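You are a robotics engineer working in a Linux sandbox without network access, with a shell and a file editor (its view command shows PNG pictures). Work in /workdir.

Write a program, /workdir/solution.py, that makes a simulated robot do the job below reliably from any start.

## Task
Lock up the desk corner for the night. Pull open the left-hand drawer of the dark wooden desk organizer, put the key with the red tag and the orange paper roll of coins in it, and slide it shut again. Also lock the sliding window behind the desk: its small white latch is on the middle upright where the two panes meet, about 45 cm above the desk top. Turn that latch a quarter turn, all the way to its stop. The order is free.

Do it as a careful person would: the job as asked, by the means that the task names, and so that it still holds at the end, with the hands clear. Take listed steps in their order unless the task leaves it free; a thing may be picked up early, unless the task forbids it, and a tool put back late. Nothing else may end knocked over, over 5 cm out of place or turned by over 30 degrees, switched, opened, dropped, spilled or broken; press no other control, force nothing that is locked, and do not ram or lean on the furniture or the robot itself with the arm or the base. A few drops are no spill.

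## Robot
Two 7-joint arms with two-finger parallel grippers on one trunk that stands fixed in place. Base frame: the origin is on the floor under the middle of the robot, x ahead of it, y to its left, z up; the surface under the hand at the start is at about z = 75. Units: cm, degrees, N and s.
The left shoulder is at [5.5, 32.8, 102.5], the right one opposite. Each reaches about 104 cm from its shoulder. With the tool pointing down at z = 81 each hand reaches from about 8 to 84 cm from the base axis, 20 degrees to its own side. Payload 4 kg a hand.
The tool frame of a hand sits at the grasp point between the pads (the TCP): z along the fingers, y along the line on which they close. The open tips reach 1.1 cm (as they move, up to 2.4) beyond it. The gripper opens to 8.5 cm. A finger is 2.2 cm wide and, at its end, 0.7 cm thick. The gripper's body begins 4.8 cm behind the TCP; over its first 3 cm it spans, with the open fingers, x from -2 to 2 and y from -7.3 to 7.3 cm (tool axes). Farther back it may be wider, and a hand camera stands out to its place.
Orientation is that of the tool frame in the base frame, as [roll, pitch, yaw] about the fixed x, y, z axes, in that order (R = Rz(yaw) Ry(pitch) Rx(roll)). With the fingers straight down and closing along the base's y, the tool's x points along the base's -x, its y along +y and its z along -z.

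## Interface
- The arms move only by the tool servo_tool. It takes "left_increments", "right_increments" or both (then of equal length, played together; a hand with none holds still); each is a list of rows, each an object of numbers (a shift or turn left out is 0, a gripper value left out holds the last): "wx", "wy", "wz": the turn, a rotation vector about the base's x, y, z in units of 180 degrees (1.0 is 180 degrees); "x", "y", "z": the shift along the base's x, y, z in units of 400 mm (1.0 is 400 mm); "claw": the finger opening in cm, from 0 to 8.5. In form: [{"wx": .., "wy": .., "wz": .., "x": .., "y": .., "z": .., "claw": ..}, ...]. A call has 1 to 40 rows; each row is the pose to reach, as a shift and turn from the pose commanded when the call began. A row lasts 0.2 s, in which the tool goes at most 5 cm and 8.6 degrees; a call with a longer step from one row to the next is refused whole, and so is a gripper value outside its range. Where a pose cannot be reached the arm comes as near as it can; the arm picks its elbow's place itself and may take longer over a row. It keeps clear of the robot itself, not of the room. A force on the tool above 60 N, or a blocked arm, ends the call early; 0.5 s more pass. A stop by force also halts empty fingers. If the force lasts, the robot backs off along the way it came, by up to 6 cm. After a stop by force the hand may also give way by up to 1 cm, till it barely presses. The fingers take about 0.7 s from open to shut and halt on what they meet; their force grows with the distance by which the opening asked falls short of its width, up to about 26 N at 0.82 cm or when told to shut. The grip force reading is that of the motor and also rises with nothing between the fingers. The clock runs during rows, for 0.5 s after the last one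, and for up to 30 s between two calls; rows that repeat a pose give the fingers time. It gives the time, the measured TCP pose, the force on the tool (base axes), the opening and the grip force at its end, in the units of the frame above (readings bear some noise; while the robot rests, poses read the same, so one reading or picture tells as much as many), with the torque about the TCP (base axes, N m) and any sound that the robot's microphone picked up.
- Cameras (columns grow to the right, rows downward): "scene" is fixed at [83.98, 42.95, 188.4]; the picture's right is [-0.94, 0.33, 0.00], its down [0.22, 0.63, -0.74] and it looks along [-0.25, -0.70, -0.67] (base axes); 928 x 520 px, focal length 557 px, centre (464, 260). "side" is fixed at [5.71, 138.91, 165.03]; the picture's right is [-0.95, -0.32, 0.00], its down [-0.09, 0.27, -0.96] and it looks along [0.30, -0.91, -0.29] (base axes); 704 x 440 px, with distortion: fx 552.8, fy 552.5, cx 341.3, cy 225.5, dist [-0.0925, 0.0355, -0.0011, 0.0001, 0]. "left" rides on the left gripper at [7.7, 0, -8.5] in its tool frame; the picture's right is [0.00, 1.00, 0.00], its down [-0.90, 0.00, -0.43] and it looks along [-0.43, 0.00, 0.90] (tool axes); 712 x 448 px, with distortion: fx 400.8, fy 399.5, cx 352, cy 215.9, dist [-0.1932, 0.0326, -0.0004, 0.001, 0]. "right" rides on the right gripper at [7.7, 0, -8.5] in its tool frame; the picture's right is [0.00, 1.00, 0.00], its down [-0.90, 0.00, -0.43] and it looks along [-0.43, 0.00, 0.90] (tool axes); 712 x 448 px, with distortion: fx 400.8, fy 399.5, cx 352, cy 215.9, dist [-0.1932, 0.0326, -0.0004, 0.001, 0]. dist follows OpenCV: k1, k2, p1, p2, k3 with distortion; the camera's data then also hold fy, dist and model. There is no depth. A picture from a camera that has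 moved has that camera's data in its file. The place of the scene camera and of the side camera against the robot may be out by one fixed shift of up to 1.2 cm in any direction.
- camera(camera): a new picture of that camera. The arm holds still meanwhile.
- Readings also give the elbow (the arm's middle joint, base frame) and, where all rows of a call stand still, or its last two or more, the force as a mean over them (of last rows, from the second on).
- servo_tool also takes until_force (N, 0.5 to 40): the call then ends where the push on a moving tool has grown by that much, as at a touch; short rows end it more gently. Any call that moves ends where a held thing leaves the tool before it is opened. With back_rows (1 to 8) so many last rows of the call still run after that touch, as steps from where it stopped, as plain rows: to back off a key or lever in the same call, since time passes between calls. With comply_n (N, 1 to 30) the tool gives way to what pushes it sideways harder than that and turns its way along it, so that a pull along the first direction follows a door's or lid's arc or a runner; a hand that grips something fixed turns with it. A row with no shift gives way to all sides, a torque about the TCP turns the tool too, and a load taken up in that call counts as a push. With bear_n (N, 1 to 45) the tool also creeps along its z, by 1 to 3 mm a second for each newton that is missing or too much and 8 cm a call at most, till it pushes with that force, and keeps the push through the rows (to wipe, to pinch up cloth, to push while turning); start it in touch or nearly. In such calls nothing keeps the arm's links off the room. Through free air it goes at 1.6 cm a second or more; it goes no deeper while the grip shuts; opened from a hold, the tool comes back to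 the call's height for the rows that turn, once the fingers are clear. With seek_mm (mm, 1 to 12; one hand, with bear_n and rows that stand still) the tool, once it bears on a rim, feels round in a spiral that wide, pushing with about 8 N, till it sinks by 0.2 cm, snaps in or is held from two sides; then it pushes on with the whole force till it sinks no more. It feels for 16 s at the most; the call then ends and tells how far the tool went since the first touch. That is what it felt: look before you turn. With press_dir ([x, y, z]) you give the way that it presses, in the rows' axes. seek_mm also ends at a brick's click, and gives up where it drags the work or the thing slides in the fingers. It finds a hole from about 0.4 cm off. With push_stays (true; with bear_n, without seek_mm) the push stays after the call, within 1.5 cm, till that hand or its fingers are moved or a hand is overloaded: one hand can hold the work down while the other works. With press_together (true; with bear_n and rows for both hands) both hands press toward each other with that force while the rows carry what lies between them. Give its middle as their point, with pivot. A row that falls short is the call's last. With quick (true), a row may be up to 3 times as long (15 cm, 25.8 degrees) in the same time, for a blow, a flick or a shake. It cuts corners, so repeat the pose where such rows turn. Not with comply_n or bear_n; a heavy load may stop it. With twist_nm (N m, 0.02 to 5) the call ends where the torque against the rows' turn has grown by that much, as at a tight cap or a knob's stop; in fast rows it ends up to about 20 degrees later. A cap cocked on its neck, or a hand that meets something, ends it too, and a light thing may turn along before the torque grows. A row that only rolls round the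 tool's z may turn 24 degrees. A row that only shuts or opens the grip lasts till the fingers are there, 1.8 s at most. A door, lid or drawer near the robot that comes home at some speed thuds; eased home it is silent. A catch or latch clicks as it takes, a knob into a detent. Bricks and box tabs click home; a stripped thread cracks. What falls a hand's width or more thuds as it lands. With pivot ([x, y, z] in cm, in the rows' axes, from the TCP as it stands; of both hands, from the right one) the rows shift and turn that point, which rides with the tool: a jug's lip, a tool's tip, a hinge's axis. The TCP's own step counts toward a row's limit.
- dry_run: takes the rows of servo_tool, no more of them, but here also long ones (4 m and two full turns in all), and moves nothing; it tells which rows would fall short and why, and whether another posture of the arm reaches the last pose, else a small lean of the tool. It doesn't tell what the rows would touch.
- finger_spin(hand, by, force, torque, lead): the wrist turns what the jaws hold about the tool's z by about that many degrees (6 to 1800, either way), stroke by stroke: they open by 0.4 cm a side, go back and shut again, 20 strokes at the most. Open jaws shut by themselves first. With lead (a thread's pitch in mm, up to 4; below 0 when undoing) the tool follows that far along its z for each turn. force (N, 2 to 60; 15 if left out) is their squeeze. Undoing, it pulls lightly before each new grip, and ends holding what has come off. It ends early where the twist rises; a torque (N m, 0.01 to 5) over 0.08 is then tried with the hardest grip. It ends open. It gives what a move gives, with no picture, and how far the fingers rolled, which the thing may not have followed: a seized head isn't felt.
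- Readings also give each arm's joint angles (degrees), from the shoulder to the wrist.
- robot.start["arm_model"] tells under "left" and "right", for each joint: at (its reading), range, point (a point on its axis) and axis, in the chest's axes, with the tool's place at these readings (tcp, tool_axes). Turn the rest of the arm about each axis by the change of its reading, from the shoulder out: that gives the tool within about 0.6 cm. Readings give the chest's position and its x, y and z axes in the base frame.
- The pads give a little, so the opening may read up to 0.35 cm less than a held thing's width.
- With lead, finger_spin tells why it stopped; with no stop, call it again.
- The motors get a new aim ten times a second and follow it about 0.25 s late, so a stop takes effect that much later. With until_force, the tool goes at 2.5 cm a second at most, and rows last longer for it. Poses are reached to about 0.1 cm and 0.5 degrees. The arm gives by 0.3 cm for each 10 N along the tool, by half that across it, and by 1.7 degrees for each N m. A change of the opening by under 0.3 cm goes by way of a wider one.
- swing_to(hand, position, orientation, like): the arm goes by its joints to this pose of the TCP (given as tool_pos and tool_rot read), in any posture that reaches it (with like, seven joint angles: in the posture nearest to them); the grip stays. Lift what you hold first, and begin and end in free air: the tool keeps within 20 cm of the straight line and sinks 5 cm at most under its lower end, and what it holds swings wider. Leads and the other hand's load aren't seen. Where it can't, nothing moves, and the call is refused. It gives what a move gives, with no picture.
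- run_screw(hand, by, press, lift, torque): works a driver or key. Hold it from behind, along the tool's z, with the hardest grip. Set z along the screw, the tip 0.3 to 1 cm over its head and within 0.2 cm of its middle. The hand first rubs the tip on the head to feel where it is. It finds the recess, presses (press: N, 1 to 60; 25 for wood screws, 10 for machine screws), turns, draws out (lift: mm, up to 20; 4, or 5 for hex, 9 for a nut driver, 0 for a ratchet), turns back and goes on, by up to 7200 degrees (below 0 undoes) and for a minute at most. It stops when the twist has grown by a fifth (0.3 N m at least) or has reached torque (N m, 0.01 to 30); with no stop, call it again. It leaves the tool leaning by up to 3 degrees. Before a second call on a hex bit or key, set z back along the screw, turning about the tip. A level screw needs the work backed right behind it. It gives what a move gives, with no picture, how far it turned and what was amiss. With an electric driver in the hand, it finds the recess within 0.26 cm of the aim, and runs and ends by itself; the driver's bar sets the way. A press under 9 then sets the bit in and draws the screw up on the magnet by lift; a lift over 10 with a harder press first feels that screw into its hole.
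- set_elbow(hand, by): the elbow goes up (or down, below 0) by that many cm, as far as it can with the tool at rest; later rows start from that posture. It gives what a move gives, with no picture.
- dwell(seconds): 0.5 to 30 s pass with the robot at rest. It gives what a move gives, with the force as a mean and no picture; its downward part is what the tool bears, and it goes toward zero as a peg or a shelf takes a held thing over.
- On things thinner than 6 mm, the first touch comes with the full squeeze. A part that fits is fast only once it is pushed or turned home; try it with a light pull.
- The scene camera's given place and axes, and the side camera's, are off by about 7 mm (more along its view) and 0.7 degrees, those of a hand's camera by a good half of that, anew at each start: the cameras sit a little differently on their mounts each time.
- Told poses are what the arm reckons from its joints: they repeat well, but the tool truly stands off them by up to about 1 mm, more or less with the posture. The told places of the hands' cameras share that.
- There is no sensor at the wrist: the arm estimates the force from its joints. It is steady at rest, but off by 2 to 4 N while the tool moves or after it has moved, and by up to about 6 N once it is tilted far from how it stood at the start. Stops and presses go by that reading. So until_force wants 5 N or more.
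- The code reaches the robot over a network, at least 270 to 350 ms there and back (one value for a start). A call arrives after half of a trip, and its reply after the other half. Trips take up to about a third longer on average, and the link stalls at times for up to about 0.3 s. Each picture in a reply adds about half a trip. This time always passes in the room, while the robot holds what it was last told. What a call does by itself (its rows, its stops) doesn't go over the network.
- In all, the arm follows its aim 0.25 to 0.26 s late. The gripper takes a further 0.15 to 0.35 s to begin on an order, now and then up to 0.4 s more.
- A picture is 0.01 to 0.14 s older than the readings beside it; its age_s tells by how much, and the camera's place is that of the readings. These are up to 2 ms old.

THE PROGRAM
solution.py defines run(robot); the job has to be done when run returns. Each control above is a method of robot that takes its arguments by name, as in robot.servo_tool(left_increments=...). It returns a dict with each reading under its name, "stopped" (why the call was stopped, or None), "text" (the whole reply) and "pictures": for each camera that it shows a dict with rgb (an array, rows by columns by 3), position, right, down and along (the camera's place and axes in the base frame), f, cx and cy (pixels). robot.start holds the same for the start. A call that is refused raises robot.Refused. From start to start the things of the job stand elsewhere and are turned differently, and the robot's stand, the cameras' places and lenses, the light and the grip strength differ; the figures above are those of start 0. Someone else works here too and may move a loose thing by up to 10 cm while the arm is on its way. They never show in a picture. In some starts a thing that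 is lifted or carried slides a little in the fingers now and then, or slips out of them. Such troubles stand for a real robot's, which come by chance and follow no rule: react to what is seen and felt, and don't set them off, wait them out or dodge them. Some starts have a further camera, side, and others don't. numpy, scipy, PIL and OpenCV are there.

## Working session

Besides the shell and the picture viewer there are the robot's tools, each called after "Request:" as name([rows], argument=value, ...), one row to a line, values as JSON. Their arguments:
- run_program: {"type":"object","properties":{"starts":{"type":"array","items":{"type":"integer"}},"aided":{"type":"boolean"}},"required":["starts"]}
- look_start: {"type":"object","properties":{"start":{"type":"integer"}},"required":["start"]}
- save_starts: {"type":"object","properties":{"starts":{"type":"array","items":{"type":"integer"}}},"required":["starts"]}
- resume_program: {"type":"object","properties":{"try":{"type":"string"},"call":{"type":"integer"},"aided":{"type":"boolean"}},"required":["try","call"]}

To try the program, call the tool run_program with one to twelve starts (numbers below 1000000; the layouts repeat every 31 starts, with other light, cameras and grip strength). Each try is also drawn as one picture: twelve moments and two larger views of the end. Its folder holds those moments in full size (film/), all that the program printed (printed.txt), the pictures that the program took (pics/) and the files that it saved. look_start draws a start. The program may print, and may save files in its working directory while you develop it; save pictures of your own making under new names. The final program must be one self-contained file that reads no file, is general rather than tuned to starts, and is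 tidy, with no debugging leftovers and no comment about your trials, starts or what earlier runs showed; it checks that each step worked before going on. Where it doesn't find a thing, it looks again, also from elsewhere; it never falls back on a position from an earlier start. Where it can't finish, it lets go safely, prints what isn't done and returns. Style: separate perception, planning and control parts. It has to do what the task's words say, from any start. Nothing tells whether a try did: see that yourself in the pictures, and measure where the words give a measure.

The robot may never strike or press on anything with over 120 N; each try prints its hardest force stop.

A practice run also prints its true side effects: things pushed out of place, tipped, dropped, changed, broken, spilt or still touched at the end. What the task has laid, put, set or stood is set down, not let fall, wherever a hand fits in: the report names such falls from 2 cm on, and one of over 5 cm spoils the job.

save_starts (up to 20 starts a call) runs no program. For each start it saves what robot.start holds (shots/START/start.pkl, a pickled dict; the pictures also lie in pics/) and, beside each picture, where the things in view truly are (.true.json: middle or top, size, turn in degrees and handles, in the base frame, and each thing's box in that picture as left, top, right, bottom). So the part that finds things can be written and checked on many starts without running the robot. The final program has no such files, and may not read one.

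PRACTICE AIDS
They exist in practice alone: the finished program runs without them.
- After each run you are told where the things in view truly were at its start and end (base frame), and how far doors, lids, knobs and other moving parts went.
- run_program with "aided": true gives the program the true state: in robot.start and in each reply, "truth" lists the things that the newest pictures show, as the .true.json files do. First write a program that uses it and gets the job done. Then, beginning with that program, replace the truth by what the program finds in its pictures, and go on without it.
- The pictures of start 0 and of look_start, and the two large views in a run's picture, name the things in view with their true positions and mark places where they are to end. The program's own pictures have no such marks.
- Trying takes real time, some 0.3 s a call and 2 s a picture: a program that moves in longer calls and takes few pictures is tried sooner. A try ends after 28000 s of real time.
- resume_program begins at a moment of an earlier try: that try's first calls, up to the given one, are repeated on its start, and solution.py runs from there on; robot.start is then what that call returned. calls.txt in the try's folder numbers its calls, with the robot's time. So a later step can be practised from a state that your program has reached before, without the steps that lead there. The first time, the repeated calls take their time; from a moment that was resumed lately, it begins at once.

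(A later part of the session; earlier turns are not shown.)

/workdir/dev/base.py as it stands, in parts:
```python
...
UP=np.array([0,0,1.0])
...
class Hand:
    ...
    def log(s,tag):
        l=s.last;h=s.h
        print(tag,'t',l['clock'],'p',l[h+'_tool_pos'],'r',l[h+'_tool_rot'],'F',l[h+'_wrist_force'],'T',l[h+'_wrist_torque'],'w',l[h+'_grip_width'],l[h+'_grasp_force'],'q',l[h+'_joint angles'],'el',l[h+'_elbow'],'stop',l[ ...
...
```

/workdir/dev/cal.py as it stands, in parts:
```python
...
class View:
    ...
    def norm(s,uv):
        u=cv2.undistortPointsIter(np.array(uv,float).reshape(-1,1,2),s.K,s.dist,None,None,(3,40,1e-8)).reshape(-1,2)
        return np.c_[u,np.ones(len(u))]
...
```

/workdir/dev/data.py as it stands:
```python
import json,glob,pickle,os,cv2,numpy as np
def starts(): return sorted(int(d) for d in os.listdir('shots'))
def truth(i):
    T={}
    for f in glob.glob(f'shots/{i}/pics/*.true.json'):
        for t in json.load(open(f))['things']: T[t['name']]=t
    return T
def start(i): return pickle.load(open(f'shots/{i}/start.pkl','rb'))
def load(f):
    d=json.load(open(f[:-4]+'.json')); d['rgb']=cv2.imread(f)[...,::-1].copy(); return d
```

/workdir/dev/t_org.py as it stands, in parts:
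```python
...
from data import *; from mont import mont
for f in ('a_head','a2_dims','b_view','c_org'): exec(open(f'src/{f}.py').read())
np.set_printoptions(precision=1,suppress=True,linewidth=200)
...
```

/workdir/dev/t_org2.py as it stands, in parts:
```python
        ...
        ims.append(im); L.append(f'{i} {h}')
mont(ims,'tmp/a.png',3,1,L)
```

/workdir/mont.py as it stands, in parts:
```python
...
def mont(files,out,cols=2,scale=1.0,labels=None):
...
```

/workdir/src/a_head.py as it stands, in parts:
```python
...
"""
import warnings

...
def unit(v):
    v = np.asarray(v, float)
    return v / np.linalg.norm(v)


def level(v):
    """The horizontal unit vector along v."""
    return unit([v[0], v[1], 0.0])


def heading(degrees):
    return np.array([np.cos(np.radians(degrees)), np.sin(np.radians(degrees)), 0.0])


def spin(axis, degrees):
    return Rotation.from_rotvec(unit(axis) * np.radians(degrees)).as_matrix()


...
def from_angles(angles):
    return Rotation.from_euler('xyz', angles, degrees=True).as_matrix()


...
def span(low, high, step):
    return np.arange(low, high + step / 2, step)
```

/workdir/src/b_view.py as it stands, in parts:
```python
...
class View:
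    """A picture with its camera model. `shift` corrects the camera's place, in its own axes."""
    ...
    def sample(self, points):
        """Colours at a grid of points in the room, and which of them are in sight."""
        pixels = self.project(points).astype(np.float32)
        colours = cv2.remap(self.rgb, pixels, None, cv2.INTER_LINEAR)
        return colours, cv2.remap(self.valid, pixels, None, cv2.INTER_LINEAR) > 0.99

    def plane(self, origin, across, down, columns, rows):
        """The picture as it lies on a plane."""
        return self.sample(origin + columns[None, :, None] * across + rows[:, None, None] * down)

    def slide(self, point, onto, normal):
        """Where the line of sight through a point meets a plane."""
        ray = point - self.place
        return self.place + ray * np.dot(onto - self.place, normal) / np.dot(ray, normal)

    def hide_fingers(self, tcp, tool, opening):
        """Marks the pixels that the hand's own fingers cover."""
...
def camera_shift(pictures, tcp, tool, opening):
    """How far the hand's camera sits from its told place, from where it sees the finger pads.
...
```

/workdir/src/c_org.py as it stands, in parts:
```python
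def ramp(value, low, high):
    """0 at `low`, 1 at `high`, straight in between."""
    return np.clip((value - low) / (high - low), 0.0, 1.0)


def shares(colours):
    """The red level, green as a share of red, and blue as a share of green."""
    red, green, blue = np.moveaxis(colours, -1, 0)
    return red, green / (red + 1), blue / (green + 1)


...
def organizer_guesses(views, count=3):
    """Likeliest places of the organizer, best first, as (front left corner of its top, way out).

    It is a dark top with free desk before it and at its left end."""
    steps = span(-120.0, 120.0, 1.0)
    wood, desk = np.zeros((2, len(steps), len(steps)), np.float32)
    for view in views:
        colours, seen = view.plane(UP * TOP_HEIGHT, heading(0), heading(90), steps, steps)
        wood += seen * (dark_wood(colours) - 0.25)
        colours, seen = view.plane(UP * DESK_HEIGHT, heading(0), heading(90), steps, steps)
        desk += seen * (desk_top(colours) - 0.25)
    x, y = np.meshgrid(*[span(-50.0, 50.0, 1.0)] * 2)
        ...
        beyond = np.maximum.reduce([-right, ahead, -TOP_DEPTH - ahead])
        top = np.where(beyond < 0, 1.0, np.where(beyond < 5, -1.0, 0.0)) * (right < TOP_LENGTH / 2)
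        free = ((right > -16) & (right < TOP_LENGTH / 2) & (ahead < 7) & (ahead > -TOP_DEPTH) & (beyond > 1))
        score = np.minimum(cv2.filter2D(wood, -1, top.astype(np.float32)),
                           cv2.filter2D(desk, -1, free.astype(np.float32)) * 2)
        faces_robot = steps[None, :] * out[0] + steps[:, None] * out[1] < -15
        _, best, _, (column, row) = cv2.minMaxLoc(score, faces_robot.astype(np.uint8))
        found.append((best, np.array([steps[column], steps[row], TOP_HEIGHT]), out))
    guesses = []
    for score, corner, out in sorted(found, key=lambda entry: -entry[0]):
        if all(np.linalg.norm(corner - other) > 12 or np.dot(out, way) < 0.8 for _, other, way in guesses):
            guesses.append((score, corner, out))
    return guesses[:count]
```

```bash
cd /workdir && grep -E "^(turn|grip|swing|move|best|\{'name': 'window|heard)" runs/004_start0/printed.txt | tail -32 | cut -c1-250; cat runs/004_start0/calls.txt | tail -5; ls runs/004_start0; python3 -c "
import sys; sys.path.insert(0,'dev')
from data import *
for k,v in truth(1).items(): print(v)
print(start(1).keys())
"
```

```text
move t 9.2 p [61.26, -14.64, 80.39] r [-180.0, -20.1, -46.7] F [0.8, -1.6, 1.6] T [0.44, 0.23, 0.03] w 2.99 0.0 q [-127.5, -57.7, -129.4, 83.0, -30.6, 47.6, -48.9] el [26.61, -3.6, 124.6] stop None {}
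move t 15.4 p [62.46, -15.93, 80.28] r [179.8, -19.9, -46.4] F [-1.2, 0.9, -0.3] T [0.03, 0.03, 0.07] w 2.99 0.1 q [-130.3, -57.7, -130.7, 81.8, -29.8, 47.4, -47.7] el [28.02, -4.61, 124.59] stop stopped in row 16 (right hand): the force on the tool 
grip t 19.9 p [62.35, -15.68, 80.32] r [180.0, -20.3, -46.5] F [1.2, 0.4, 0.6] T [0.2, -0.03, 0.05] w 1.19 25.7 q [-129.1, -58.3, -129.1, 82.0, -31.4, 47.6, -47.1] el [27.48, -4.01, 124.21] stop None {}
grip t 33.7 p [54.76, -7.67, 80.31] r [-179.9, -20.5, -46.5] F [0.7, -1.9, -0.6] T [0.49, -0.06, 0.11] w 2.95 0.1 q [-115.1, -57.7, -126.3, 86.9, -31.2, 48.9, -56.7] el [19.82, 0.1, 124.49] stop None {}
move t 34.9 p [53.66, -6.73, 84.32] r [-180.0, -20.1, -46.5] F [1.2, 0.4, 0.3] T [0.12, 0.15, 0.07] w 2.95 0.1 q [-112.5, -54.5, -123.3, 85.7, -29.4, 54.1, -57.9] el [17.8, -0.5, 126.51] stop None {}
move t 37.3 p [54.79, -7.67, 98.84] r [-179.8, -20.1, -46.5] F [-0.1, -0.1, -0.6] T [0.11, 0.03, 0.04] w 8.53 0.0 q [-113.5, -44.6, -118.1, 73.7, -21.6, 71.8, -58.3] el [16.61, -4.9, 132.01] stop None {}
move t 40.0 p [59.53, -12.73, 99.06] r [179.7, -0.2, -46.7] F [0.5, 0.6, -0.5] T [-0.12, -0.07, -0.11] w 8.53 0.1 q [-139.5, -45.8, -128.5, 59.8, -33.8, 88.1, -44.6] el [28.2, -11.98, 131.41] stop None {}
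move t 43.2 p [54.74, -7.82, 92.79] r [-179.7, -29.8, -46.9] F [1.0, 0.2, 1.9] T [0.2, 0.29, 0.05] w 8.53 0.0 q [-106.1, -52.2, -114.9, 82.1, -20.6, 59.5, -63.3] el [13.89, -0.31, 127.81] stop None {}
move t 47.1 p [60.81, -14.27, 110.9] r [179.7, -29.9, -46.4] F [-0.2, 0.6, -1.4] T [0.0, -0.07, 0.04] w 8.53 0.0 q [-120.4, -42.9, -112.5, 58.1, -15.5, 81.6, -53.1] el [19.5, -7.2, 132.89] stop None {}
best [-49.  36. -63. 106. -45. -75. -30.] 39.45435393623876 126.12827255201756 336
swing t 56.1 p [67.68, -60.33, 121.94] r [-89.9, 0.0, -134.9] F [1.0, 1.2, 2.5] T [0.71, 0.19, 0.14] w 8.53 0.1 q [-47.0, 34.4, -58.5, 105.7, -45.5, -73.1, -32.1] el [21.31, -50.6, 137.49] stop None {}
move t 58.9 p [81.34, -73.41, 122.08] r [-89.9, 0.1, -135.2] F [0.3, 2.9, 1.3] T [0.53, 0.14, -0.05] w 2.95 0.1 q [-43.0, 51.2, -52.1, 70.5, -40.0, -53.7, -17.6] el [29.19, -55.7, 129.21] stop None {}
move t 60.0 p [81.47, -73.4, 121.95] r [-90.3, -0.1, -134.7] F [-1.1, 0.5, 0.8] T [0.49, 0.05, 0.32] w 2.95 0.0 q [-43.1, 51.2, -52.1, 70.4, -40.3, -52.9, -17.2] el [29.2, -55.8, 129.21] stop None {}
move t 63.1 p [84.25, -76.18, 122.02] r [-90.3, -0.1, -134.8] F [0.1, 0.7, 0.3] T [0.44, 0.03, 0.27] w 2.95 0.2 q [-41.0, 54.9, -50.6, 60.6, -41.4, -47.6, -13.0] el [31.31, -55.99, 127.1] stop None {}
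grip t 66.2 p [84.24, -76.25, 122.1] r [-90.1, -0.1, -134.8] F [0.6, -0.1, 1.1] T [0.4, -0.07, 0.29] w 1.01 25.9 q [-41.0, 54.9, -50.6, 60.5, -41.3, -47.5, -13.1] el [31.31, -55.99, 127.1] stop None {}
turn t 68.4 p [84.21, -76.25, 121.96] r [-90.1, -14.0, -134.8] F [0.2, 1.0, 3.7] T [0.67, 0.29, 0.09] w 1.01 25.7 q [-39.7, 53.6, -45.9, 60.8, -42.7, -46.0, -2.0] el [31.41, -55.02, 127.8] stop None {}
{'name': 'window latch', 'centre': [86.3, -77.6, 121.7], 'handles': [[86.3, -76.2, 121.5]], 'moves': 'turns', 'axis': [0.71, -0.71, 0.0], 'pivot': [85.3, -78.0, 122.0], 'now': 76.1, 'shut_open': [0.0, 90.0]}
turn t 71.2 p [84.19, -76.29, 121.84] r [-90.2, -28.2, -134.8] F [0.7, -0.2, 3.5] T [0.43, 0.01, 0.35] w 1.01 25.8 q [-38.5, 52.6, -42.2, 60.9, -44.0, -44.8, 10.3] el [31.51, -54.21, 128.4] stop None {}
{'name': 'window latch', 'centre': [86.3, -77.7, 121.4], 'handles': [[86.2, -76.3, 121.1]], 'moves': 'turns', 'axis': [0.71, -0.71, 0.0], 'pivot': [85.3, -78.0, 122.0], 'now': 61.9, 'shut_open': [0.0, 90.0]}
turn t 74.0 p [84.14, -76.32, 121.73] r [-90.2, -42.0, -134.8] F [1.1, 1.5, 2.5] T [0.63, 0.24, -0.18] w 1.01 25.9 q [-37.0, 51.4, -37.6, 61.2, -45.5, -43.2, 21.6] el [31.69, -53.2, 129.1] stop None {}
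{'name': 'window latch', 'centre': [86.1, -77.8, 121.2], 'handles': [[86.0, -76.5, 120.7]], 'moves': 'turns', 'axis': [0.71, -0.71, 0.0], 'pivot': [85.3, -78.0, 122.0], 'now': 48.1, 'shut_open': [0.0, 90.0]}
turn t 76.7 p [84.06, -76.41, 121.64] r [-90.4, -56.3, -134.7] F [1.5, 1.0, 2.1] T [0.85, 0.4, 0.03] w 1.01 26.2 q [-35.8, 50.6, -34.3, 61.4, -46.7, -42.1, 34.2] el [31.8, -52.41, 129.51] stop None {}
{'name': 'window latch', 'centre': [86.0, -77.9, 121.1], 'handles': [[85.7, -76.8, 120.3]], 'moves': 'turns', 'axis': [0.71, -0.71, 0.0], 'pivot': [85.3, -78.0, 122.0], 'now': 33.8, 'shut_open': [0.0, 90.0]}
turn t 79.5 p [84.01, -76.47, 121.58] r [-90.6, -70.0, -134.5] F [1.2, 0.4, 2.3] T [1.04, 0.54, 0.06] w 1.01 25.7 q [-34.2, 49.6, -29.9, 61.6, -47.8, -40.7, 45.5] el [31.99, -51.41, 129.98] stop None {}
{'name': 'window latch', 'centre': [85.8, -78.1, 121.0], 'handles': [[85.4, -77.1, 120.1]], 'moves': 'turns', 'axis': [0.71, -0.71, 0.0], 'pivot': [85.3, -78.0, 122.0], 'now': 20.1, 'shut_open': [0.0, 90.0]}
turn t 82.2 p [83.9, -76.56, 121.54] r [-91.7, -84.2, -133.5] F [-0.9, 1.2, 1.3] T [0.58, 0.09, 0.13] w 1.01 25.4 q [-32.4, 48.7, -25.1, 61.9, -49.0, -39.0, 57.1] el [32.19, -50.29, 130.51] stop None {}
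{'name': 'window latch', 'centre': [85.7, -78.3, 121.0], 'handles': [[85.1, -77.4, 120.0]], 'moves': 'turns', 'axis': [0.71, -0.71, 0.0], 'pivot': [85.3, -78.0, 122.0], 'now': 6.0, 'shut_open': [0.0, 90.0]}
turn t 85.2 p [83.87, -76.6, 121.52] r [92.2, -83.2, 42.6] F [1.0, 0.4, 0.7] T [1.29, -0.19, 0.05] w 1.3 26.1 q [-30.6, 48.0, -20.9, 62.0, -50.4, -37.5, 67.8] el [32.5, -49.3, 130.8] stop None {}
heard: click
{'name': 'window latch', 'centre': [85.6, -78.4, 121.0], 'handles': [[84.9, -77.6, 120.0]], 'moves': 'turns', 'axis': [0.71, -0.71, 0.0], 'pivot': [85.3, -78.0, 122.0], 'now': -0.0, 'shut_open': [0.0, 90.0]}
grip t 87.7 p [83.87, -76.59, 121.53] r [90.9, -81.7, 43.8] F [0.9, 1.4, 1.0] T [0.67, 0.2, 0.05] w 3.02 0.0 q [-30.4, 47.9, -20.4, 62.0, -50.2, -37.5, 68.9] el [32.49, -49.19, 130.81] stop None {}
move t 89.4 p [76.73, -69.6, 121.59] r [90.0, -81.8, 45.0] F [0.4, 0.7, 1.4] T [0.62, 0.06, 0.24] w 8.5 0.1 q [-30.8, 36.7, -23.3, 84.9, -45.5, -48.2, 58.6] el [27.11, -46.3, 136.4] stop None {}
58 85.5 s camera
59 86.1 s camera
60 87.7 s servo_tool
61 89.4 s servo_tool
62 89.7 s camera
calls.txt
film
film.png
pics
printed.txt
solution.py
{'name': 'stamp drawer', 'centre': [67.5, -21.1, 78.2], 'handles': [[63.0, -16.4, 78.9]], 'moves': 'slides', 'axis': [-0.69, 0.73, 0.0], 'now': 0.0, 'shut_open': [0.0, 11.0], 'box': [-38, 230, 115, 367]}
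{'name': 'ignition key', 'centre': [75.0, -15.5, 84.4], 'size': [2.9, 10.0, 0.8], 'yaw': -45.0, 'tilt': 0, 'foot_top_z': [84.0, 84.8], 'box': [28, 353, 45, 365]}
{'name': 'coin roll', 'centre': [57.0, -28.1, 85.2], 'size': [7.0, 2.5, 2.5], 'yaw': -52.0, 'tilt': 0, 'foot_top_z': [84.0, 86.5]}
{'name': 'window latch', 'centre': [86.4, -77.6, 121.9], 'handles': [[86.3, -76.2, 122.0]], 'moves': 'turns', 'axis': [0.71, -0.71, 0.0], 'pivot': [85.3, -78.0, 122.0], 'now': 90.0, 'shut_open': [0.0, 90.0]}
{'name': 'glasses case lid', 'centre': [48.1, -37.8, 87.0], 'handles': [[45.8, -35.6, 86.6]], 'moves': 'turns', 'axis': [0.68, 0.73, 0.0], 'pivot': [50.4, -39.9, 86.0], 'now': -0.0, 'shut_open': [0.0, 100.0]}
{'name': 'glasses case', 'centre': [48.1, -37.8, 85.0], 'size': [16.5, 6.2, 2.0], 'yaw': -133.0, 'tilt': 0, 'foot_top_z': [84.0, 86.0]}
{'name': 'knitted hat', 'centre': [53.8, -54.0, 87.6], 'corners': [[66.1, -50.6, 87.2], [60.3, -42.9, 87.7], [41.6, -57.1, 87.8], [47.4, -64.8, 87.3]], 'top_z': 93.1}
{'name': 'clip drawer', 'centre': [45.7, -41.8, 78.2], 'handles': [[41.3, -37.1, 78.9]], 'moves': 'slides', 'axis': [-0.69, 0.73, 0.0], 'now': 0.0, 'shut_open': [0.0, 11.0], 'box': [-38, 207, -22, 235]}
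{'name': 'desk organizer', 'centre': [58.8, -33.8, 79.8], 'size': [63.5, 19.0, 9.7], 'yaw': -137.0, 'tilt': 0, 'foot_top_z': [75.0, 84.7], 'box': [-38, 199, 127, 400]}
{'name': 'pencil', 'centre': [39.6, -64.4, 85.3], 'size': [0.8, 0.7, 15.1], 'yaw': -128.0, 'tilt': 25, 'foot_top_z': [78.3, 92.3]}
{'name': 'pen', 'centre': [38.1, -67.3, 85.0], 'size': [1.0, 0.9, 14.0], 'yaw': -91.0, 'tilt': 21, 'foot_top_z': [78.2, 91.7]}
{'name': 'pencil cup', 'centre': [38.4, -65.5, 82.9], 'size': [7.2, 7.0, 10.0], 'yaw': -135.0, 'tilt': 0, 'foot_top_z': [77.9, 87.9]}
dict_keys(['stopped', 'text', 'clock', 'left_tool_pos', 'left_tool_rot', 'left_wrist_force', 'left_wrist_torque', 'left_grip_width', 'left_grasp_force', 'left_joint angles', 'left_elbow', 'right_tool_pos', 'right_tool_rot', 'right_wrist_force', 'right_wrist_torque', 'right_grip_width', 'right_grasp_force', 'right_joint angles', 'right_elbow', 'chest position', 'chest axes', 'pictures', 'arm_model'])
```

```bash
cd /workdir && cat > dev/g4.py <<'E'
import sys,time; sys.path.insert(0,'.'); sys.path.insert(0,'dev')
from data import *; from mont import mont
for f in ('a_head','a2_dims','b_view','c_org'): exec(open(f'src/{f}.py').read())
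T=truth(0); d=T['stamp drawer']; n=unit(d['axis']); r=np.cross(UP,n); k=np.array(d['handles'][0])
print(T['ignition key'],T['coin roll'])
def ortho(v,o,a,b,ra,rb,s):
    c,_=v.plane(o,a,b,span(*ra,1/s),span(*rb,1/s)); im=(255*(c[...,::-1]/255.)**0.8).astype('u1').copy()
    for x in range(int(np.ceil(ra[0])),int(ra[1])+1):
        for y in range(int(np.ceil(rb[0])),int(rb[1])+1):
            cv2.circle(im,(int((x-ra[0])*s),int((y-rb[0])*s)),2 if x==0 or y==0 else 1,(0,255,0),-1)
    return im
ims=[]
for f in ('runs/002_start0/pics/007_right.png','runs/003_start0/pics/003_right.png','runs/003_start0/pics/005_right.png'):
    v=View(load(f),[.356,-.312,.06])
    t=T['ignition key']; a=heading(t['yaw']-90); ims.append(ortho(v,np.array(t['centre'])+UP*.3,a,np.cross(a,UP),(-6,6),(-3,3),60))
    t=T['coin roll']; a=heading(t['yaw']); ims.append(ortho(v,np.array(t['centre']),a,np.cross(a,UP),(-6,6),(-3,3),60))
for f in ('runs/003_start0/pics/005_right.png','runs/003_start0/pics/008_right.png'):
    v=View(load(f),[.356,-.312,.06]); ims.append(ortho(v,k-n*.9,r,-UP,(-6,6),(-5,2),60))
mont(ims,'tmp/a.png',2,1)
E
python3 dev/g4.py
```

```text
{'name': 'ignition key', 'centre': [75.0, -15.5, 84.4], 'size': [2.9, 10.0, 0.8], 'yaw': -45.0, 'tilt': 0, 'foot_top_z': [84.0, 84.8], 'box': [25, 354, 75, 389]} {'name': 'coin roll', 'centre': [62.9, -23.9, 85.2], 'size': [7.0, 2.5, 2.5], 'yaw': -155.0, 'tilt': 0, 'foot_top_z': [84.0, 86.5], 'box': [-35, 290, 1, 336]}
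```

View /workdir/tmp/a.png

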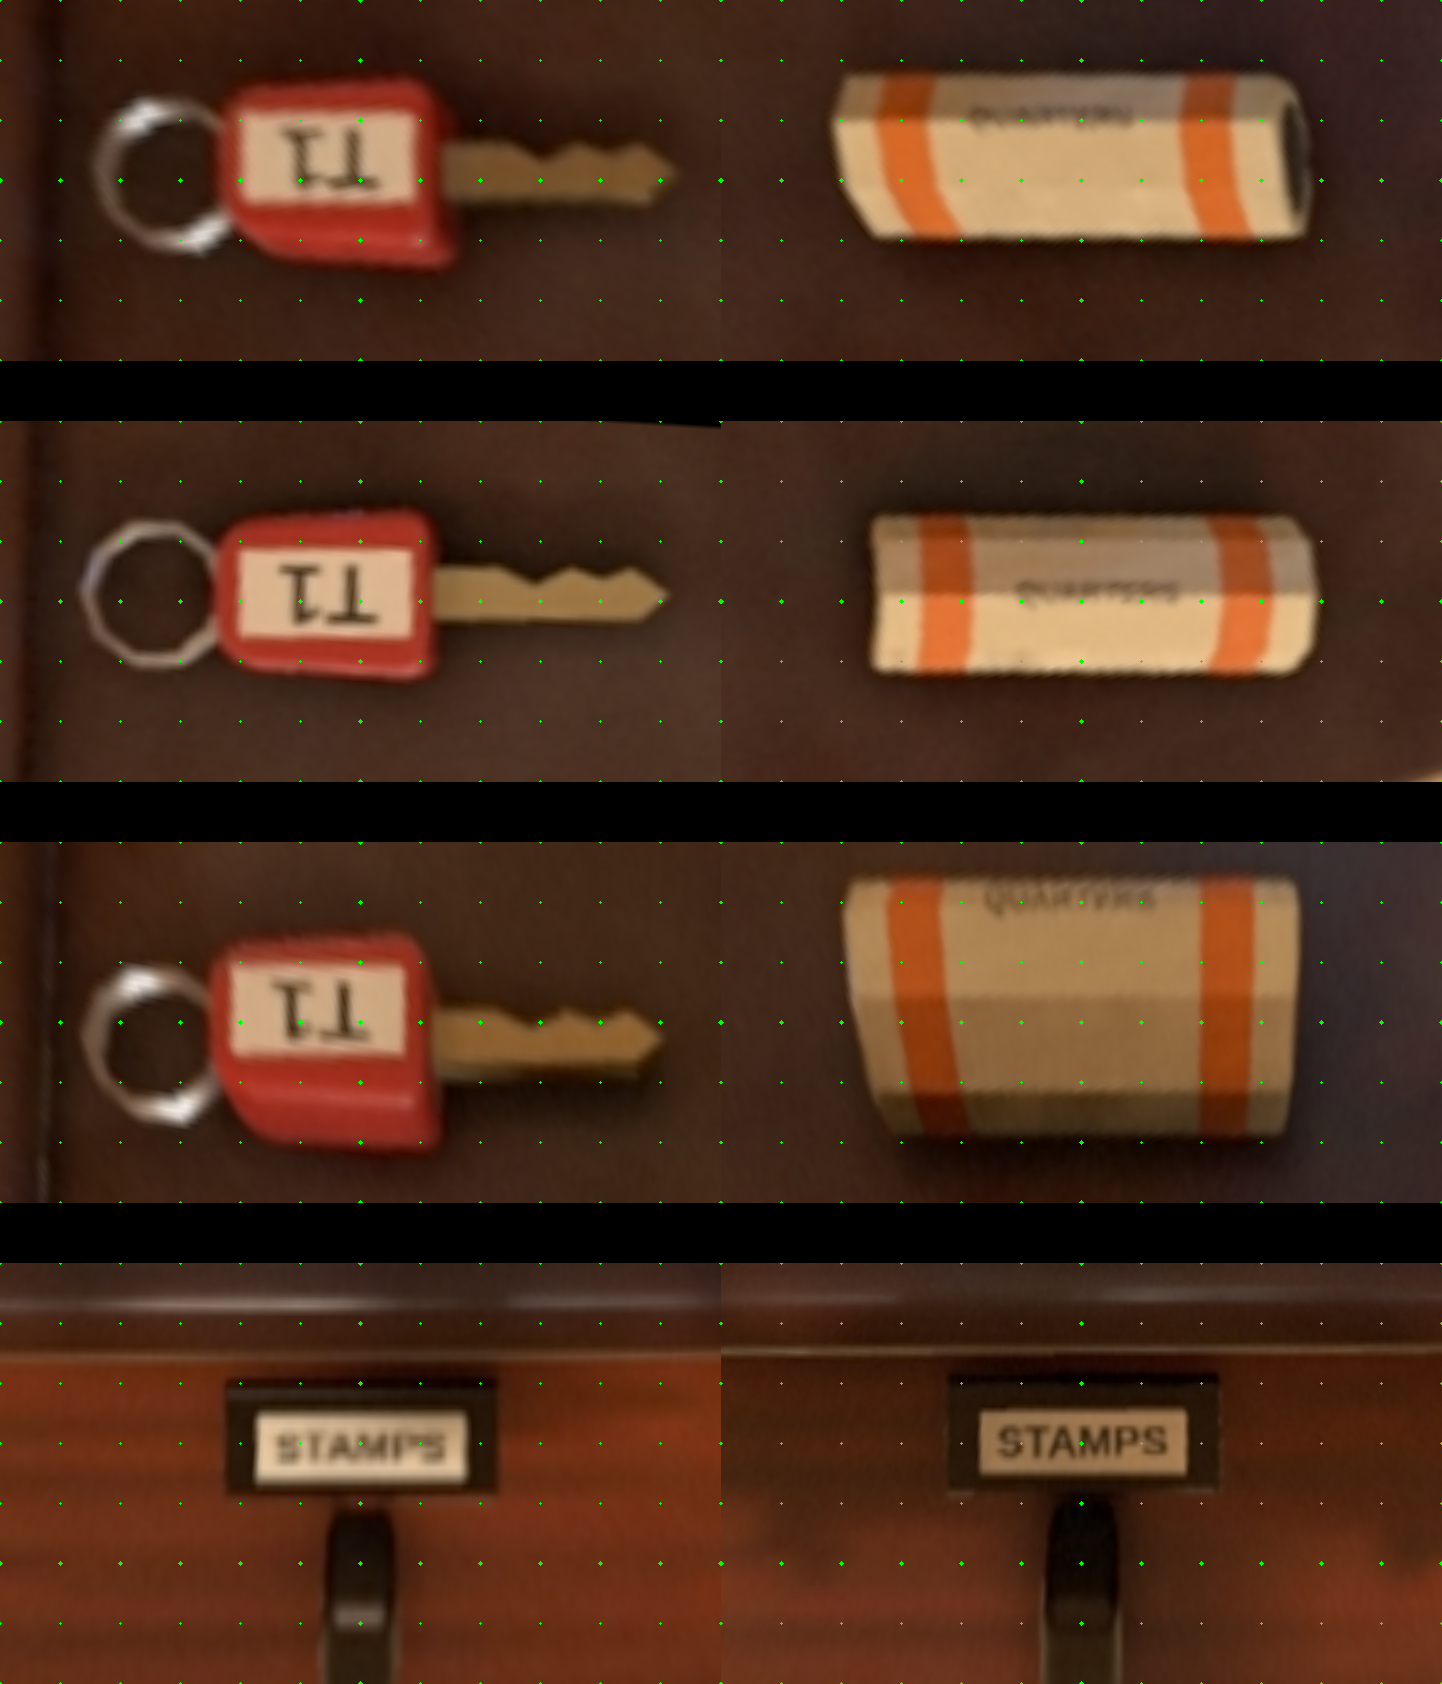

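```bash
cd /workdir && cat > src/a2_dims.py <<'E'

# The organizer. "Right" and "out" count from the tip of the shut left drawer's knob, as seen from the front.
DESK_HEIGHT, FLOOR_HEIGHT, KNOB_HEIGHT, LABEL_HEIGHT = 75.0, 76.6, 78.9, 80.95
WALL_HEIGHT, TOP_HEIGHT, RIM_HEIGHT = 82.5, 84.0, 84.7
TOP_LENGTH, TOP_DEPTH, LEFT_END = 63.5, 19.0, -15.5
TOP_EDGE, LABEL_OUT, FRONT_OUT, INSIDE_OUT = -0.65, -0.9, -1.05, -2.8
DRAWER_HALF, DRAWER_TRAVEL = 12.9, 11.0
# Heights that clear what stands on the organizer, and behind or beside it.
CLEAR_OF_TOP, CLEAR_OF_DESK = 94.0, 112.0
# The window's latch: a paddle that points left from the middle of the upright while it is open.
LATCH_HEIGHT, UPRIGHT_WIDTH = DESK_HEIGHT + 45, 4.2
PADDLE_STANDOFF, PADDLE_THICKNESS, PADDLE_DEPTH = 1.45, 0.9, 1.6

Pose = namedtuple('Pose', 'place tool')
Sighting = namedtuple('Sighting', 'middle axis ground')


class Face:
    """A place on an upright face, with the ways out of it and to the right as seen from the front."""

    def __init__(self, origin, out):
        self.origin, self.out = np.asarray(origin, float), level(out)
        self.right = np.cross(UP, self.out)

    def at(self, right, out, height):
        return (self.origin + right * self.right + out * self.out) * [1, 1, 0] + height * UP

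    def measure(self, points):
        """Right, out and height of points."""
        offsets = points - self.origin
        return offsets @ self.right, offsets @ self.out, points[..., 2]

E
sed -i 's/^import warnings/import warnings\nfrom collections import namedtuple/' src/a_head.py
python3 - <<'E'
s=open('/workdir/src/c_org.py').read()
s=s[:s.index("    guesses = []")]
s=s.replace('''    """Likeliest places of the organizer, best first, as (front left corner of its top, way out).
''','''    """Likeliest places of the left drawer's knob, best first.
''').replace("It is a dark top with free desk","The organizer is a dark top with free desk")
s+='''    guesses = []
    for _, corner, out in sorted(found, key=lambda entry: -entry[0]):
        guess = Face(Face(corner, out).at(-LEFT_END, -TOP_EDGE, KNOB_HEIGHT), out)
        if all(np.linalg.norm(guess.origin - other.origin) > 12 or guess.out @ other.out < 0.8
               for other in guesses):
            guesses.append(guess)
    return guesses[:count]


def brightness(colours):
    return np.log(colours.mean(-1) + 12)


def square_up(view, guess):
    """The guess, set square to the line on which the organizer's front meets the desk, or None."""
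    rights, outs = span(-12.0, 36.0, 0.4), span(-8.0, 6.0, 0.1)
    best = (0.0, None)
    for angle in span(-16.0, 16.0, 0.25):
        face = Face(guess.origin, spin(UP, angle) @ guess.out)
        colours, seen = view.plane(face.at(0, 0, DESK_HEIGHT), face.right, face.out, rights, outs)
        light = brightness(colours)
        step = np.clip(light[6:] - light[:-6], 0, 1.5) * (seen[6:] & seen[:-6]) * ramp(colours[:-6, :, 0], 120, 80)
        profile = ndimage.uniform_filter1d(step.mean(1), 5)
        if profile.max() > best[0]:
            best = (profile.max(), Face(face.at(0, outs[profile.argmax() + 3] - FRONT_OUT, KNOB_HEIGHT), face.out))
    return best[1] if best[0] > 0.35 else None


def find_knob(view, guess, reach):
    """The knob near the guess, found by the white label in its black holder above it, or None."""
    step = 0.05
    x, z = np.meshgrid(span(-2.6, 2.6, step), span(-1.2, 2.2, step))
    pattern = np.full(x.shape, 0.3, np.float32)
    pattern[(np.abs(x) < 2.2) & (z > -1.1) & (z < 0.8) | (np.abs(x) < 0.6) & (z > 1.0)] = 0.0
    pattern[(np.abs(x) < 1.73) & (np.abs(z) < 0.56)] = 1.0
    rights, downs = span(-reach - 2.6, reach + 2.6, step), span(-3.7, 4.7, step)
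    label = guess.at(0, LABEL_OUT, LABEL_HEIGHT)
    colours, _ = view.plane(label, guess.right, -UP, rights, downs)
    match = cv2.matchTemplate(brightness(colours), cv2.GaussianBlur(pattern, (0, 0), 1.5), cv2.TM_CCOEFF_NORMED)
    _, score, _, (column, row) = cv2.minMaxLoc(match)
    if score < 0.6:
        return None
    label = view.slide(label + (rights[column] + 2.6) * guess.right - (downs[row] + 1.2) * UP, label, UP)
    return Face(Face(label, guess.out).at(0, -LABEL_OUT, KNOB_HEIGHT), guess.out)


def blobs(view, around, reach, shade, least, most):
    """Middles of the patches of a shade on the level plane round a point, with areas between two limits."""
    step = 0.1
    steps = span(-reach, reach, step)
    colours, seen = view.plane(around, heading(0), heading(90), steps, steps)
    mask = ((shade(cv2.GaussianBlur(colours, (0, 0), 0.7)) > 0.5) & seen).astype(np.uint8)
    mask = cv2.morphologyEx(mask, cv2.MORPH_OPEN, np.ones((2, 2), np.uint8))
    middles = []
    for outline in cv2.findContours(mask, cv2.RETR_EXTERNAL, cv2.CHAIN_APPROX_NONE)[0]:
        moments = cv2.moments(cv2.convexHull(outline))
        if least < moments['m00'] * step ** 2 < most:
            column, row = moments['m10'] / moments['m00'] - 0.5, moments['m01'] / moments['m00'] - 0.5
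            middles.append(around + np.array([column * step - reach, row * step - reach, 0.0]))
    return middles


def band_orange(colours):
    red, green, blue = shares(colours)
    return ramp(red, 55, 85) * ramp(green, 0.18, 0.26) * ramp(green, 0.64, 0.54) * ramp(blue, 0.66, 0.54)


def tag_red(colours):
    red, green, blue = shares(colours)
    return ramp(red, 45, 75) * ramp(green, 0.42, 0.32) * ramp(blue, 0.3, 0.45)


def find_roll(view, around, reach):
    """Sightings of the coin roll on the level surface round a point: two orange bands on pale paper."""
    radius = 1.25
    bands = blobs(view, around + UP * radius, reach, band_orange, 0.6, 6.0)
    found = []
    for first, second in combinations(bands, 2):
        if not 4.3 < np.linalg.norm(second - first) < 5.7:
            continue
        axis = unit(second - first)
        along = np.array([-1.3, -0.8, 0.0, 0.8, 1.3, -2.45, 2.45])
        colours, _ = view.plane((first + second) / 2, axis, np.cross(UP, axis), along, span(-0.6, 0.6, 0.2))
        red, green, _ = shares(np.percentile(colours, 65, axis=0))
        paler = green[:5].min() - green[5:].max()
        if paler > 0.12 and red[:5].min() > 0.65 * red[5:].mean():
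            middle = (first + second) / 2
            sight = middle - view.place
            across = np.linalg.norm(sight - axis * (sight @ axis))
            middle = middle - axis * 0.75 * radius * (sight @ axis) / across
            found.append((paler, Sighting(middle, axis, around[2])))
    return [sighting for _, sighting in sorted(found, key=lambda entry: -entry[0])]


def find_key(view, around, reach):
    """Sightings of the key on the level surface round a point; the axis runs from the red tag to the blade."""
    circle = np.radians(span(70, 290, 20))
    blade = [np.column_stack([span(2.3, 5.0, 0.3), np.full(10, side)]) for side in (0.0, -0.8, 0.8)]
    ring = [np.column_stack([radius * np.cos(circle) - 2.85, radius * np.sin(circle)]) for radius in (1.12, 0.7, 1.55)]
    axes = np.array([heading(angle) for angle in range(360)])
    found = []
    for middle in blobs(view, around + UP * 0.4, reach, tag_red, 6.5, 17.0):
        def stands_out(lines):
            means = []
            for line in lines:
                points = middle + line[:, :1] * axes[:, None] + line[:, 1:] * np.cross(UP, axes)[:, None]
                colours, seen = view.sample(points)
                means.append(np.where(seen[..., None], np.log(colours + 12), np.nan))
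            sides = np.nan_to_num([np.abs(means[0] - other).mean(-1) for other in means[1:]])
            return np.sort(sides.min(0), axis=1)[:, :-2].mean(1)

        score = ndimage.gaussian_filter1d(stands_out(blade) + 0.5 * stands_out(ring), 2.0, mode='wrap')
        if score.max() > 0.15:
            found.append((score.max(), Sighting(middle, axes[score.argmax()], around[2])))
    return [sighting for _, sighting in sorted(found, key=lambda entry: -entry[0])]


def warmth(colours):
    """Near 1 on the window's frame in the room's light, near 0 on the cold light outside."""
    return ramp(np.log((colours[..., 0] + 5) / (colours[..., 2] + 5)), -0.25, 0.2)


def bar_filter(profile, width, flank):
    """How much a stretch of this width stands above both of its flanks."""
    mean = ndimage.uniform_filter1d(profile, width)
    sides = ndimage.uniform_filter1d(profile, flank)
    offset = (width + flank) // 2
    return mean - np.maximum(np.roll(sides, offset), np.roll(sides, -offset))


def find_upright(views, before):
    """The window's middle upright somewhere behind a place: a pale bar between two panes in all views."""
    rights, heights = span(-70.0, 70.0, 0.2), span(LATCH_HEIGHT - 8, LATCH_HEIGHT + 10, 0.5)
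    best = (0.4, None)
    for out in span(-90.0, -12.0, 0.5):
        scores = []
        for view in views:
            colours, seen = view.plane(before.at(0, out, 0), before.right, UP, rights, heights)
            profile = np.where(seen, warmth(colours), 1.0).mean(0)
            scores.append(bar_filter(profile, 21, 15) * (seen.mean(0) > 0.7))
        score = np.mean(scores, 0) * (np.min(scores, 0) > 0.3)
        if score.max() > best[0]:
            best = (score.max(), Face(before.at(rights[score.argmax()], out, LATCH_HEIGHT), before.out))
    return best[1]


def square_to_rail(view, upright):
    """The upright's place, facing the way in which the lower edge of the panes comes out level."""
    rights, heights = span(-32.0, 32.0, 0.5), span(LATCH_HEIGHT - 24, LATCH_HEIGHT - 8, 0.1)

    def sharpness(face):
        colours, seen = view.plane(face.at(0, 0, 0), face.right, UP, rights, heights)
        light = brightness(colours)
        return np.sum(((light[2:] - light[:-2]) * (seen[2:] & seen[:-2])).mean(1) ** 2)

    return max((Face(upright.origin, spin(UP, angle) @ upright.out) for angle in span(-15.0, 15.0, 0.5)),
               key=sharpness)


def centre_on_upright(view, upright):
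    """The upright's middle from its two edges, in a view from straight before it, or None."""
    step = 0.02
    rights = span(-5.0, 5.0, step)
    colours, seen = view.plane(upright.origin, upright.right, UP, rights, span(-9.0, 3.0, 0.25))
    tint = np.log((colours[..., 0] + 5) / (colours[..., 2] + 5))
    if seen.all(1).sum() < 12:
        return None
    slope = ndimage.gaussian_filter1d(np.median(tint[seen.all(1)], axis=0), 3, order=1)
    left, right = rights[slope.argmax()], rights[slope.argmin()]
    if not 0.75 < (right - left) / UPRIGHT_WIDTH < 1.3:
        return None
    middle = upright.origin + upright.right * (left + right) / 2
    middle = view.place + (middle - view.place) * UPRIGHT_WIDTH / (right - left)
    return Face(middle * [1, 1, 0] + upright.origin * UP, upright.out)


def find_paddle(view, upright, reach):
    """The upright's middle at the height at which the open latch sticks out to its left, or None."""
    step = 0.02
    ups = span(-reach - 2, reach + 2, step)
    origin = upright.origin + upright.out * PADDLE_STANDOFF
    colours, seen = view.plane(origin, upright.right, UP, span(-3.4, -2.7, 0.1), ups)
    sight = origin - view.place
    width = PADDLE_THICKNESS + PADDLE_DEPTH * abs(sight[2] / (sight @ upright.out))
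    score = bar_filter(np.where(seen, warmth(colours), 0.0).mean(1), int(width / step), int(0.6 / step))
    score = ndimage.gaussian_filter1d(score, 3) * (np.abs(ups) < reach)
    return Face(upright.origin + UP * ups[score.argmax()], upright.out) if score.max() > 0.35 else None

'''
open('/workdir/src/c_org.py','w').write(s)
E
sed -i 's/^from collections import namedtuple/from collections import namedtuple\nfrom itertools import combinations/' src/a_head.py
cat > dev/t_det.py <<'E'
import sys,time; sys.path.insert(0,'.'); sys.path.insert(0,'dev')
from data import *; from mont import mont
for f in ('a_head','a2_dims','b_view','c_org'): exec(open(f'src/{f}.py').read())
np.set_printoptions(precision=2,suppress=True,linewidth=200)
def ang(a,b): return np.degrees(np.arctan2(np.cross(a,b)[2],a@b))
for i in starts():
    s=start(i); T=truth(i); p=s['pictures']['right']; tcp=np.array(s['right_tool_pos']); R=from_angles(s['right_tool_rot'])
    v=View(p,camera_shift([p],tcp,R,8.5)[0]); v.hide_fingers(tcp,R,8.5)
    d=T['stamp drawer']; F=Face(d['handles'][0],d['axis']); line=f'{i:3d}'; t0=time.time()
    t=T['coin roll']; a=heading(t['yaw'])
    for g in find_roll(v,F.at(5,-5,84),30):
        e=g.middle-t['centre']; line+=f' roll {e@a:.2f} {e@np.cross(UP,a):.2f} {(ang(a,g.axis)+90)%180-90:.1f}'
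    t=T['ignition key']; a=heading(t['yaw']-90)
    for g in find_key(v,F.at(5,-5,84),30):
        e=g.middle-t['centre']; line+=f' | key {e@a:.2f} {e@np.cross(UP,a):.2f} {ang(a,g.axis):.1f}'
    print(line,f'   [{time.time()-t0:.2f}]')
T=truth(0); d=T['stamp drawer']; F=Face(d['handles'][0],d['axis']); L=T['window latch']; W=Face(L['pivot'],-np.array(L['axis']))
V=lambda r,k: View(load(f'runs/{r:03d}_start0/pics/{k:03d}_right.png'),[.356,-.312,.06])
G=Face(F.at(1.5,-1,78.9),spin(UP,5)@F.out)
def show(f,F): return None if f is None else (np.array(F.measure(f.origin)),round(ang(F.out,f.out),2))
for r,k in ((2,2),(2,7),(3,5),(3,8),(3,10),(3,15)):
    v=V(r,k); g=square_up(v,G); print(r,k,np.array(F.measure(v.place)),show(g,F),show(find_knob(v,g or G,5),F))
B=Face(F.at(16,-20,120),F.out)
for ks in ((20,32),(20,22),(20,30)):
    u=find_upright([V(3,k) for k in ks],B); print(ks,show(u,W))
U=Face(W.at(.4,-.7,120),F.out)
for k in (20,22,24,27,30,32):
    v=V(3,k); u=square_to_rail(v,U); c=centre_on_upright(v,Face(U.origin,W.out)); print(k,np.array(W.measure(v.place)),show(u,W),show(c,W),show(find_paddle(v,Face(W.at(0,-1.45,120),W.out),8),W))
E
python3 dev/t_det.py
```

```text
  0 roll 0.05 0.38 -0.5    [0.05]
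  1 roll -0.09 -0.03 0.4    [0.04]
  2 roll 0.21 -0.18 -0.6    [0.04]
  3 roll 0.47 -0.07 -1.0 | key -0.26 0.07 -0.0    [0.04]
  4 roll -0.01 0.01 0.1    [0.04]
  5 roll 0.08 0.40 -0.1    [0.04]
  6 roll 0.41 -0.11 -0.5 | key -2.19 25.68 17.0    [0.05]
  7 roll 0.11 0.28 0.2    [0.04]
  8 roll 0.62 0.08 -0.7    [0.04]
  9 roll -0.14 -0.39 -1.7    [0.04]
 10 roll -0.09 -0.42 0.8    [0.04]
 11 roll -0.31 -0.35 -0.7    [0.04]
 12 roll 0.18 -0.32 -1.9    [0.04]
 13 roll 0.38 0.00 -0.6    [0.04]
 14 roll 0.19 -0.16 -0.3    [0.04]
 15 roll -0.20 0.46 -0.6    [0.04]
 16 roll 0.14 0.33 0.5    [0.04]
 17 roll 0.03 -0.25 0.5    [0.04]
 18 roll -0.19 -0.11 -0.1    [0.04]
 19 roll 0.29 -0.03 0.7 | key -0.64 -0.42 -0.0    [0.05]
 31 roll 0.80 -0.08 0.1    [0.04]
 32 roll -0.11 0.63 0.5    [0.04]
 33 roll 0.02 0.19 -0.9    [0.04]
 34 roll 0.08 -0.20 -0.2 | key -2.15 25.73 16.0    [0.04]
 35 roll 0.26 0.45 -0.6    [0.04]
 36 roll 0.13 -0.06 -0.9    [0.04]
 37 | key -1.12 0.12 1.0    [0.04]
 38 roll -0.19 -0.11 0.5    [0.04]
 39 roll 0.33 0.01 -1.8    [0.04]
 40 roll 0.01 -0.34 -1.4    [0.04]
 41 roll -0.08 -0.01 0.8    [0.04]
 42 roll 0.04 -0.01 -1.3    [0.04]
 43 roll -0.26 -0.15 -1.5    [0.04]
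 44 roll 0.42 -0.36 0.2 | key -0.38 -0.45 -0.0    [0.04]
 45 roll 0.09 0.44 -1.2 | key -0.90 0.27 -0.0    [0.05]
 46 roll -0.48 0.31 -1.0    [0.04]
 47 roll -0.05 0.05 -1.0 | key -0.03 -0.08 1.0    [0.04]
 48 roll 0.05 0.13 -0.1    [0.04]
 49 roll -0.17 -0.19 -0.5    [0.04]
 50 roll 0.22 -0.45 -1.2    [0.04]
 62 roll 0.25 -0.35 -1.6    [0.04]
 63 roll 0.01 0.12 -0.8    [0.04]
 64 roll 0.14 -0.01 -1.3    [0.04]
 65 roll 0.28 0.08 -1.5 | key -0.52 0.19 -1.0    [0.04]
 66 roll 0.05 0.47 -1.0    [0.04]
 67 roll -0.13 -0.19 -0.6    [0.04]
 68 roll 0.21 0.06 -1.2 | key -0.52 0.02 -0.0 | key -1.95 25.77 17.0    [0.04]
 69 roll 0.14 0.35 1.2    [0.04]
 70 roll -0.12 0.38 -2.0    [0.04]
 71 roll -0.15 -0.69 -2.1    [0.04]
 72 roll 0.03 0.07 -0.3    [0.04]
 73 roll -0.74 0.25 -0.3 | key 0.50 -0.46 1.0    [0.04]
 74 roll -0.23 -0.30 -3.1    [0.04]
 75 roll 0.20 -0.03 -0.2    [0.04]
 76 roll -0.11 0.24 0.8    [0.04]
 77 roll -0.10 0.55 -0.7    [0.05]
 78 roll 0.37 0.14 -0.5    [0.04]
 79 roll -0.09 -0.45 -0.7    [0.04]
 80 roll -0.44 0.06 -0.1    [0.04]
 81 roll -0.09 -0.17 0.5    [0.04]
2 2 [ 13.37   7.6  117.26] (array([ 1.5 , -1.95, 78.9 ]), np.float64(0.25)) None
2 7 [ 10.67   9.06 111.36] (array([ 1.51, -3.05, 78.9 ]), np.float64(-0.25)) None
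3 5 [  0.58  14.18 100.26] (array([ 1.51, -0.15, 78.9 ]), np.float64(0.5)) (array([ 0.02,  0.1 , 78.9 ]), np.float64(0.5))
3 8 [ 0.45  9.2  94.14] (array([ 1.5 , -0.35, 78.9 ]), np.float64(0.25)) (array([ 0.02,  0.  , 78.9 ]), np.float64(0.25))
3 10 [ 0.37  4.28 94.09] (array([ 1.49, -2.85, 78.9 ]), np.float64(0.25)) None
3 15 [  0.57   0.15 120.11] (array([ 1.49,  0.25, 78.9 ]), np.float64(-0.25)) None
(20, 32) (array([ -0.27,  -1.42, 120.  ]), np.float64(-1.61))
(20, 22) (array([ -0.27,  -1.42, 120.  ]), np.float64(-1.61))
(20, 30) (array([ -0.27,  -1.42, 120.  ]), np.float64(-1.61))
20 [  0.48  43.26 134.92] (array([  0.4,  -0.7, 120. ]), np.float64(1.39)) (array([ -0.17,   3.3 , 120.  ]), np.float64(0.0)) (array([  0.  ,  -1.45, 121.9 ]), np.float64(0.0))
22 [  0.38  23.25 130.01] (array([  0.4,  -0.7, 120. ]), np.float64(0.39)) (array([ -0.09,   0.28, 120.  ]), np.float64(0.0)) (array([  0.  ,  -1.45, 121.86]), np.float64(0.0))
24 [  0.54  16.29 129.97] (array([  0.4,  -0.7, 120. ]), np.float64(0.39)) (array([ -0.02,  -0.23, 120.  ]), np.float64(0.0)) (array([  0.  ,  -1.45, 121.88]), np.float64(0.0))
27 [  8.05  16.22 121.68] (array([  0.4,  -0.7, 120. ]), np.float64(0.89)) (array([  0.02,  -1.11, 120.  ]), np.float64(0.0)) (array([  0.  ,  -1.45, 122.1 ]), np.float64(0.0))
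30 [  8.07  23.29 121.66] (array([  0.4,  -0.7, 120. ]), np.float64(0.39)) (array([  0.03,  -0.81, 120.  ]), np.float64(0.0)) (array([  0.  ,  -1.45, 122.14]), np.float64(0.0))
32 [  7.92  43.27 126.68] (array([  0.4,  -0.7, 120. ]), np.float64(0.39)) (array([ -0.02,  -0.08, 120.  ]), np.float64(0.0)) (array([  0.  ,  -1.45, 122.24]), np.float64(0.0))
```

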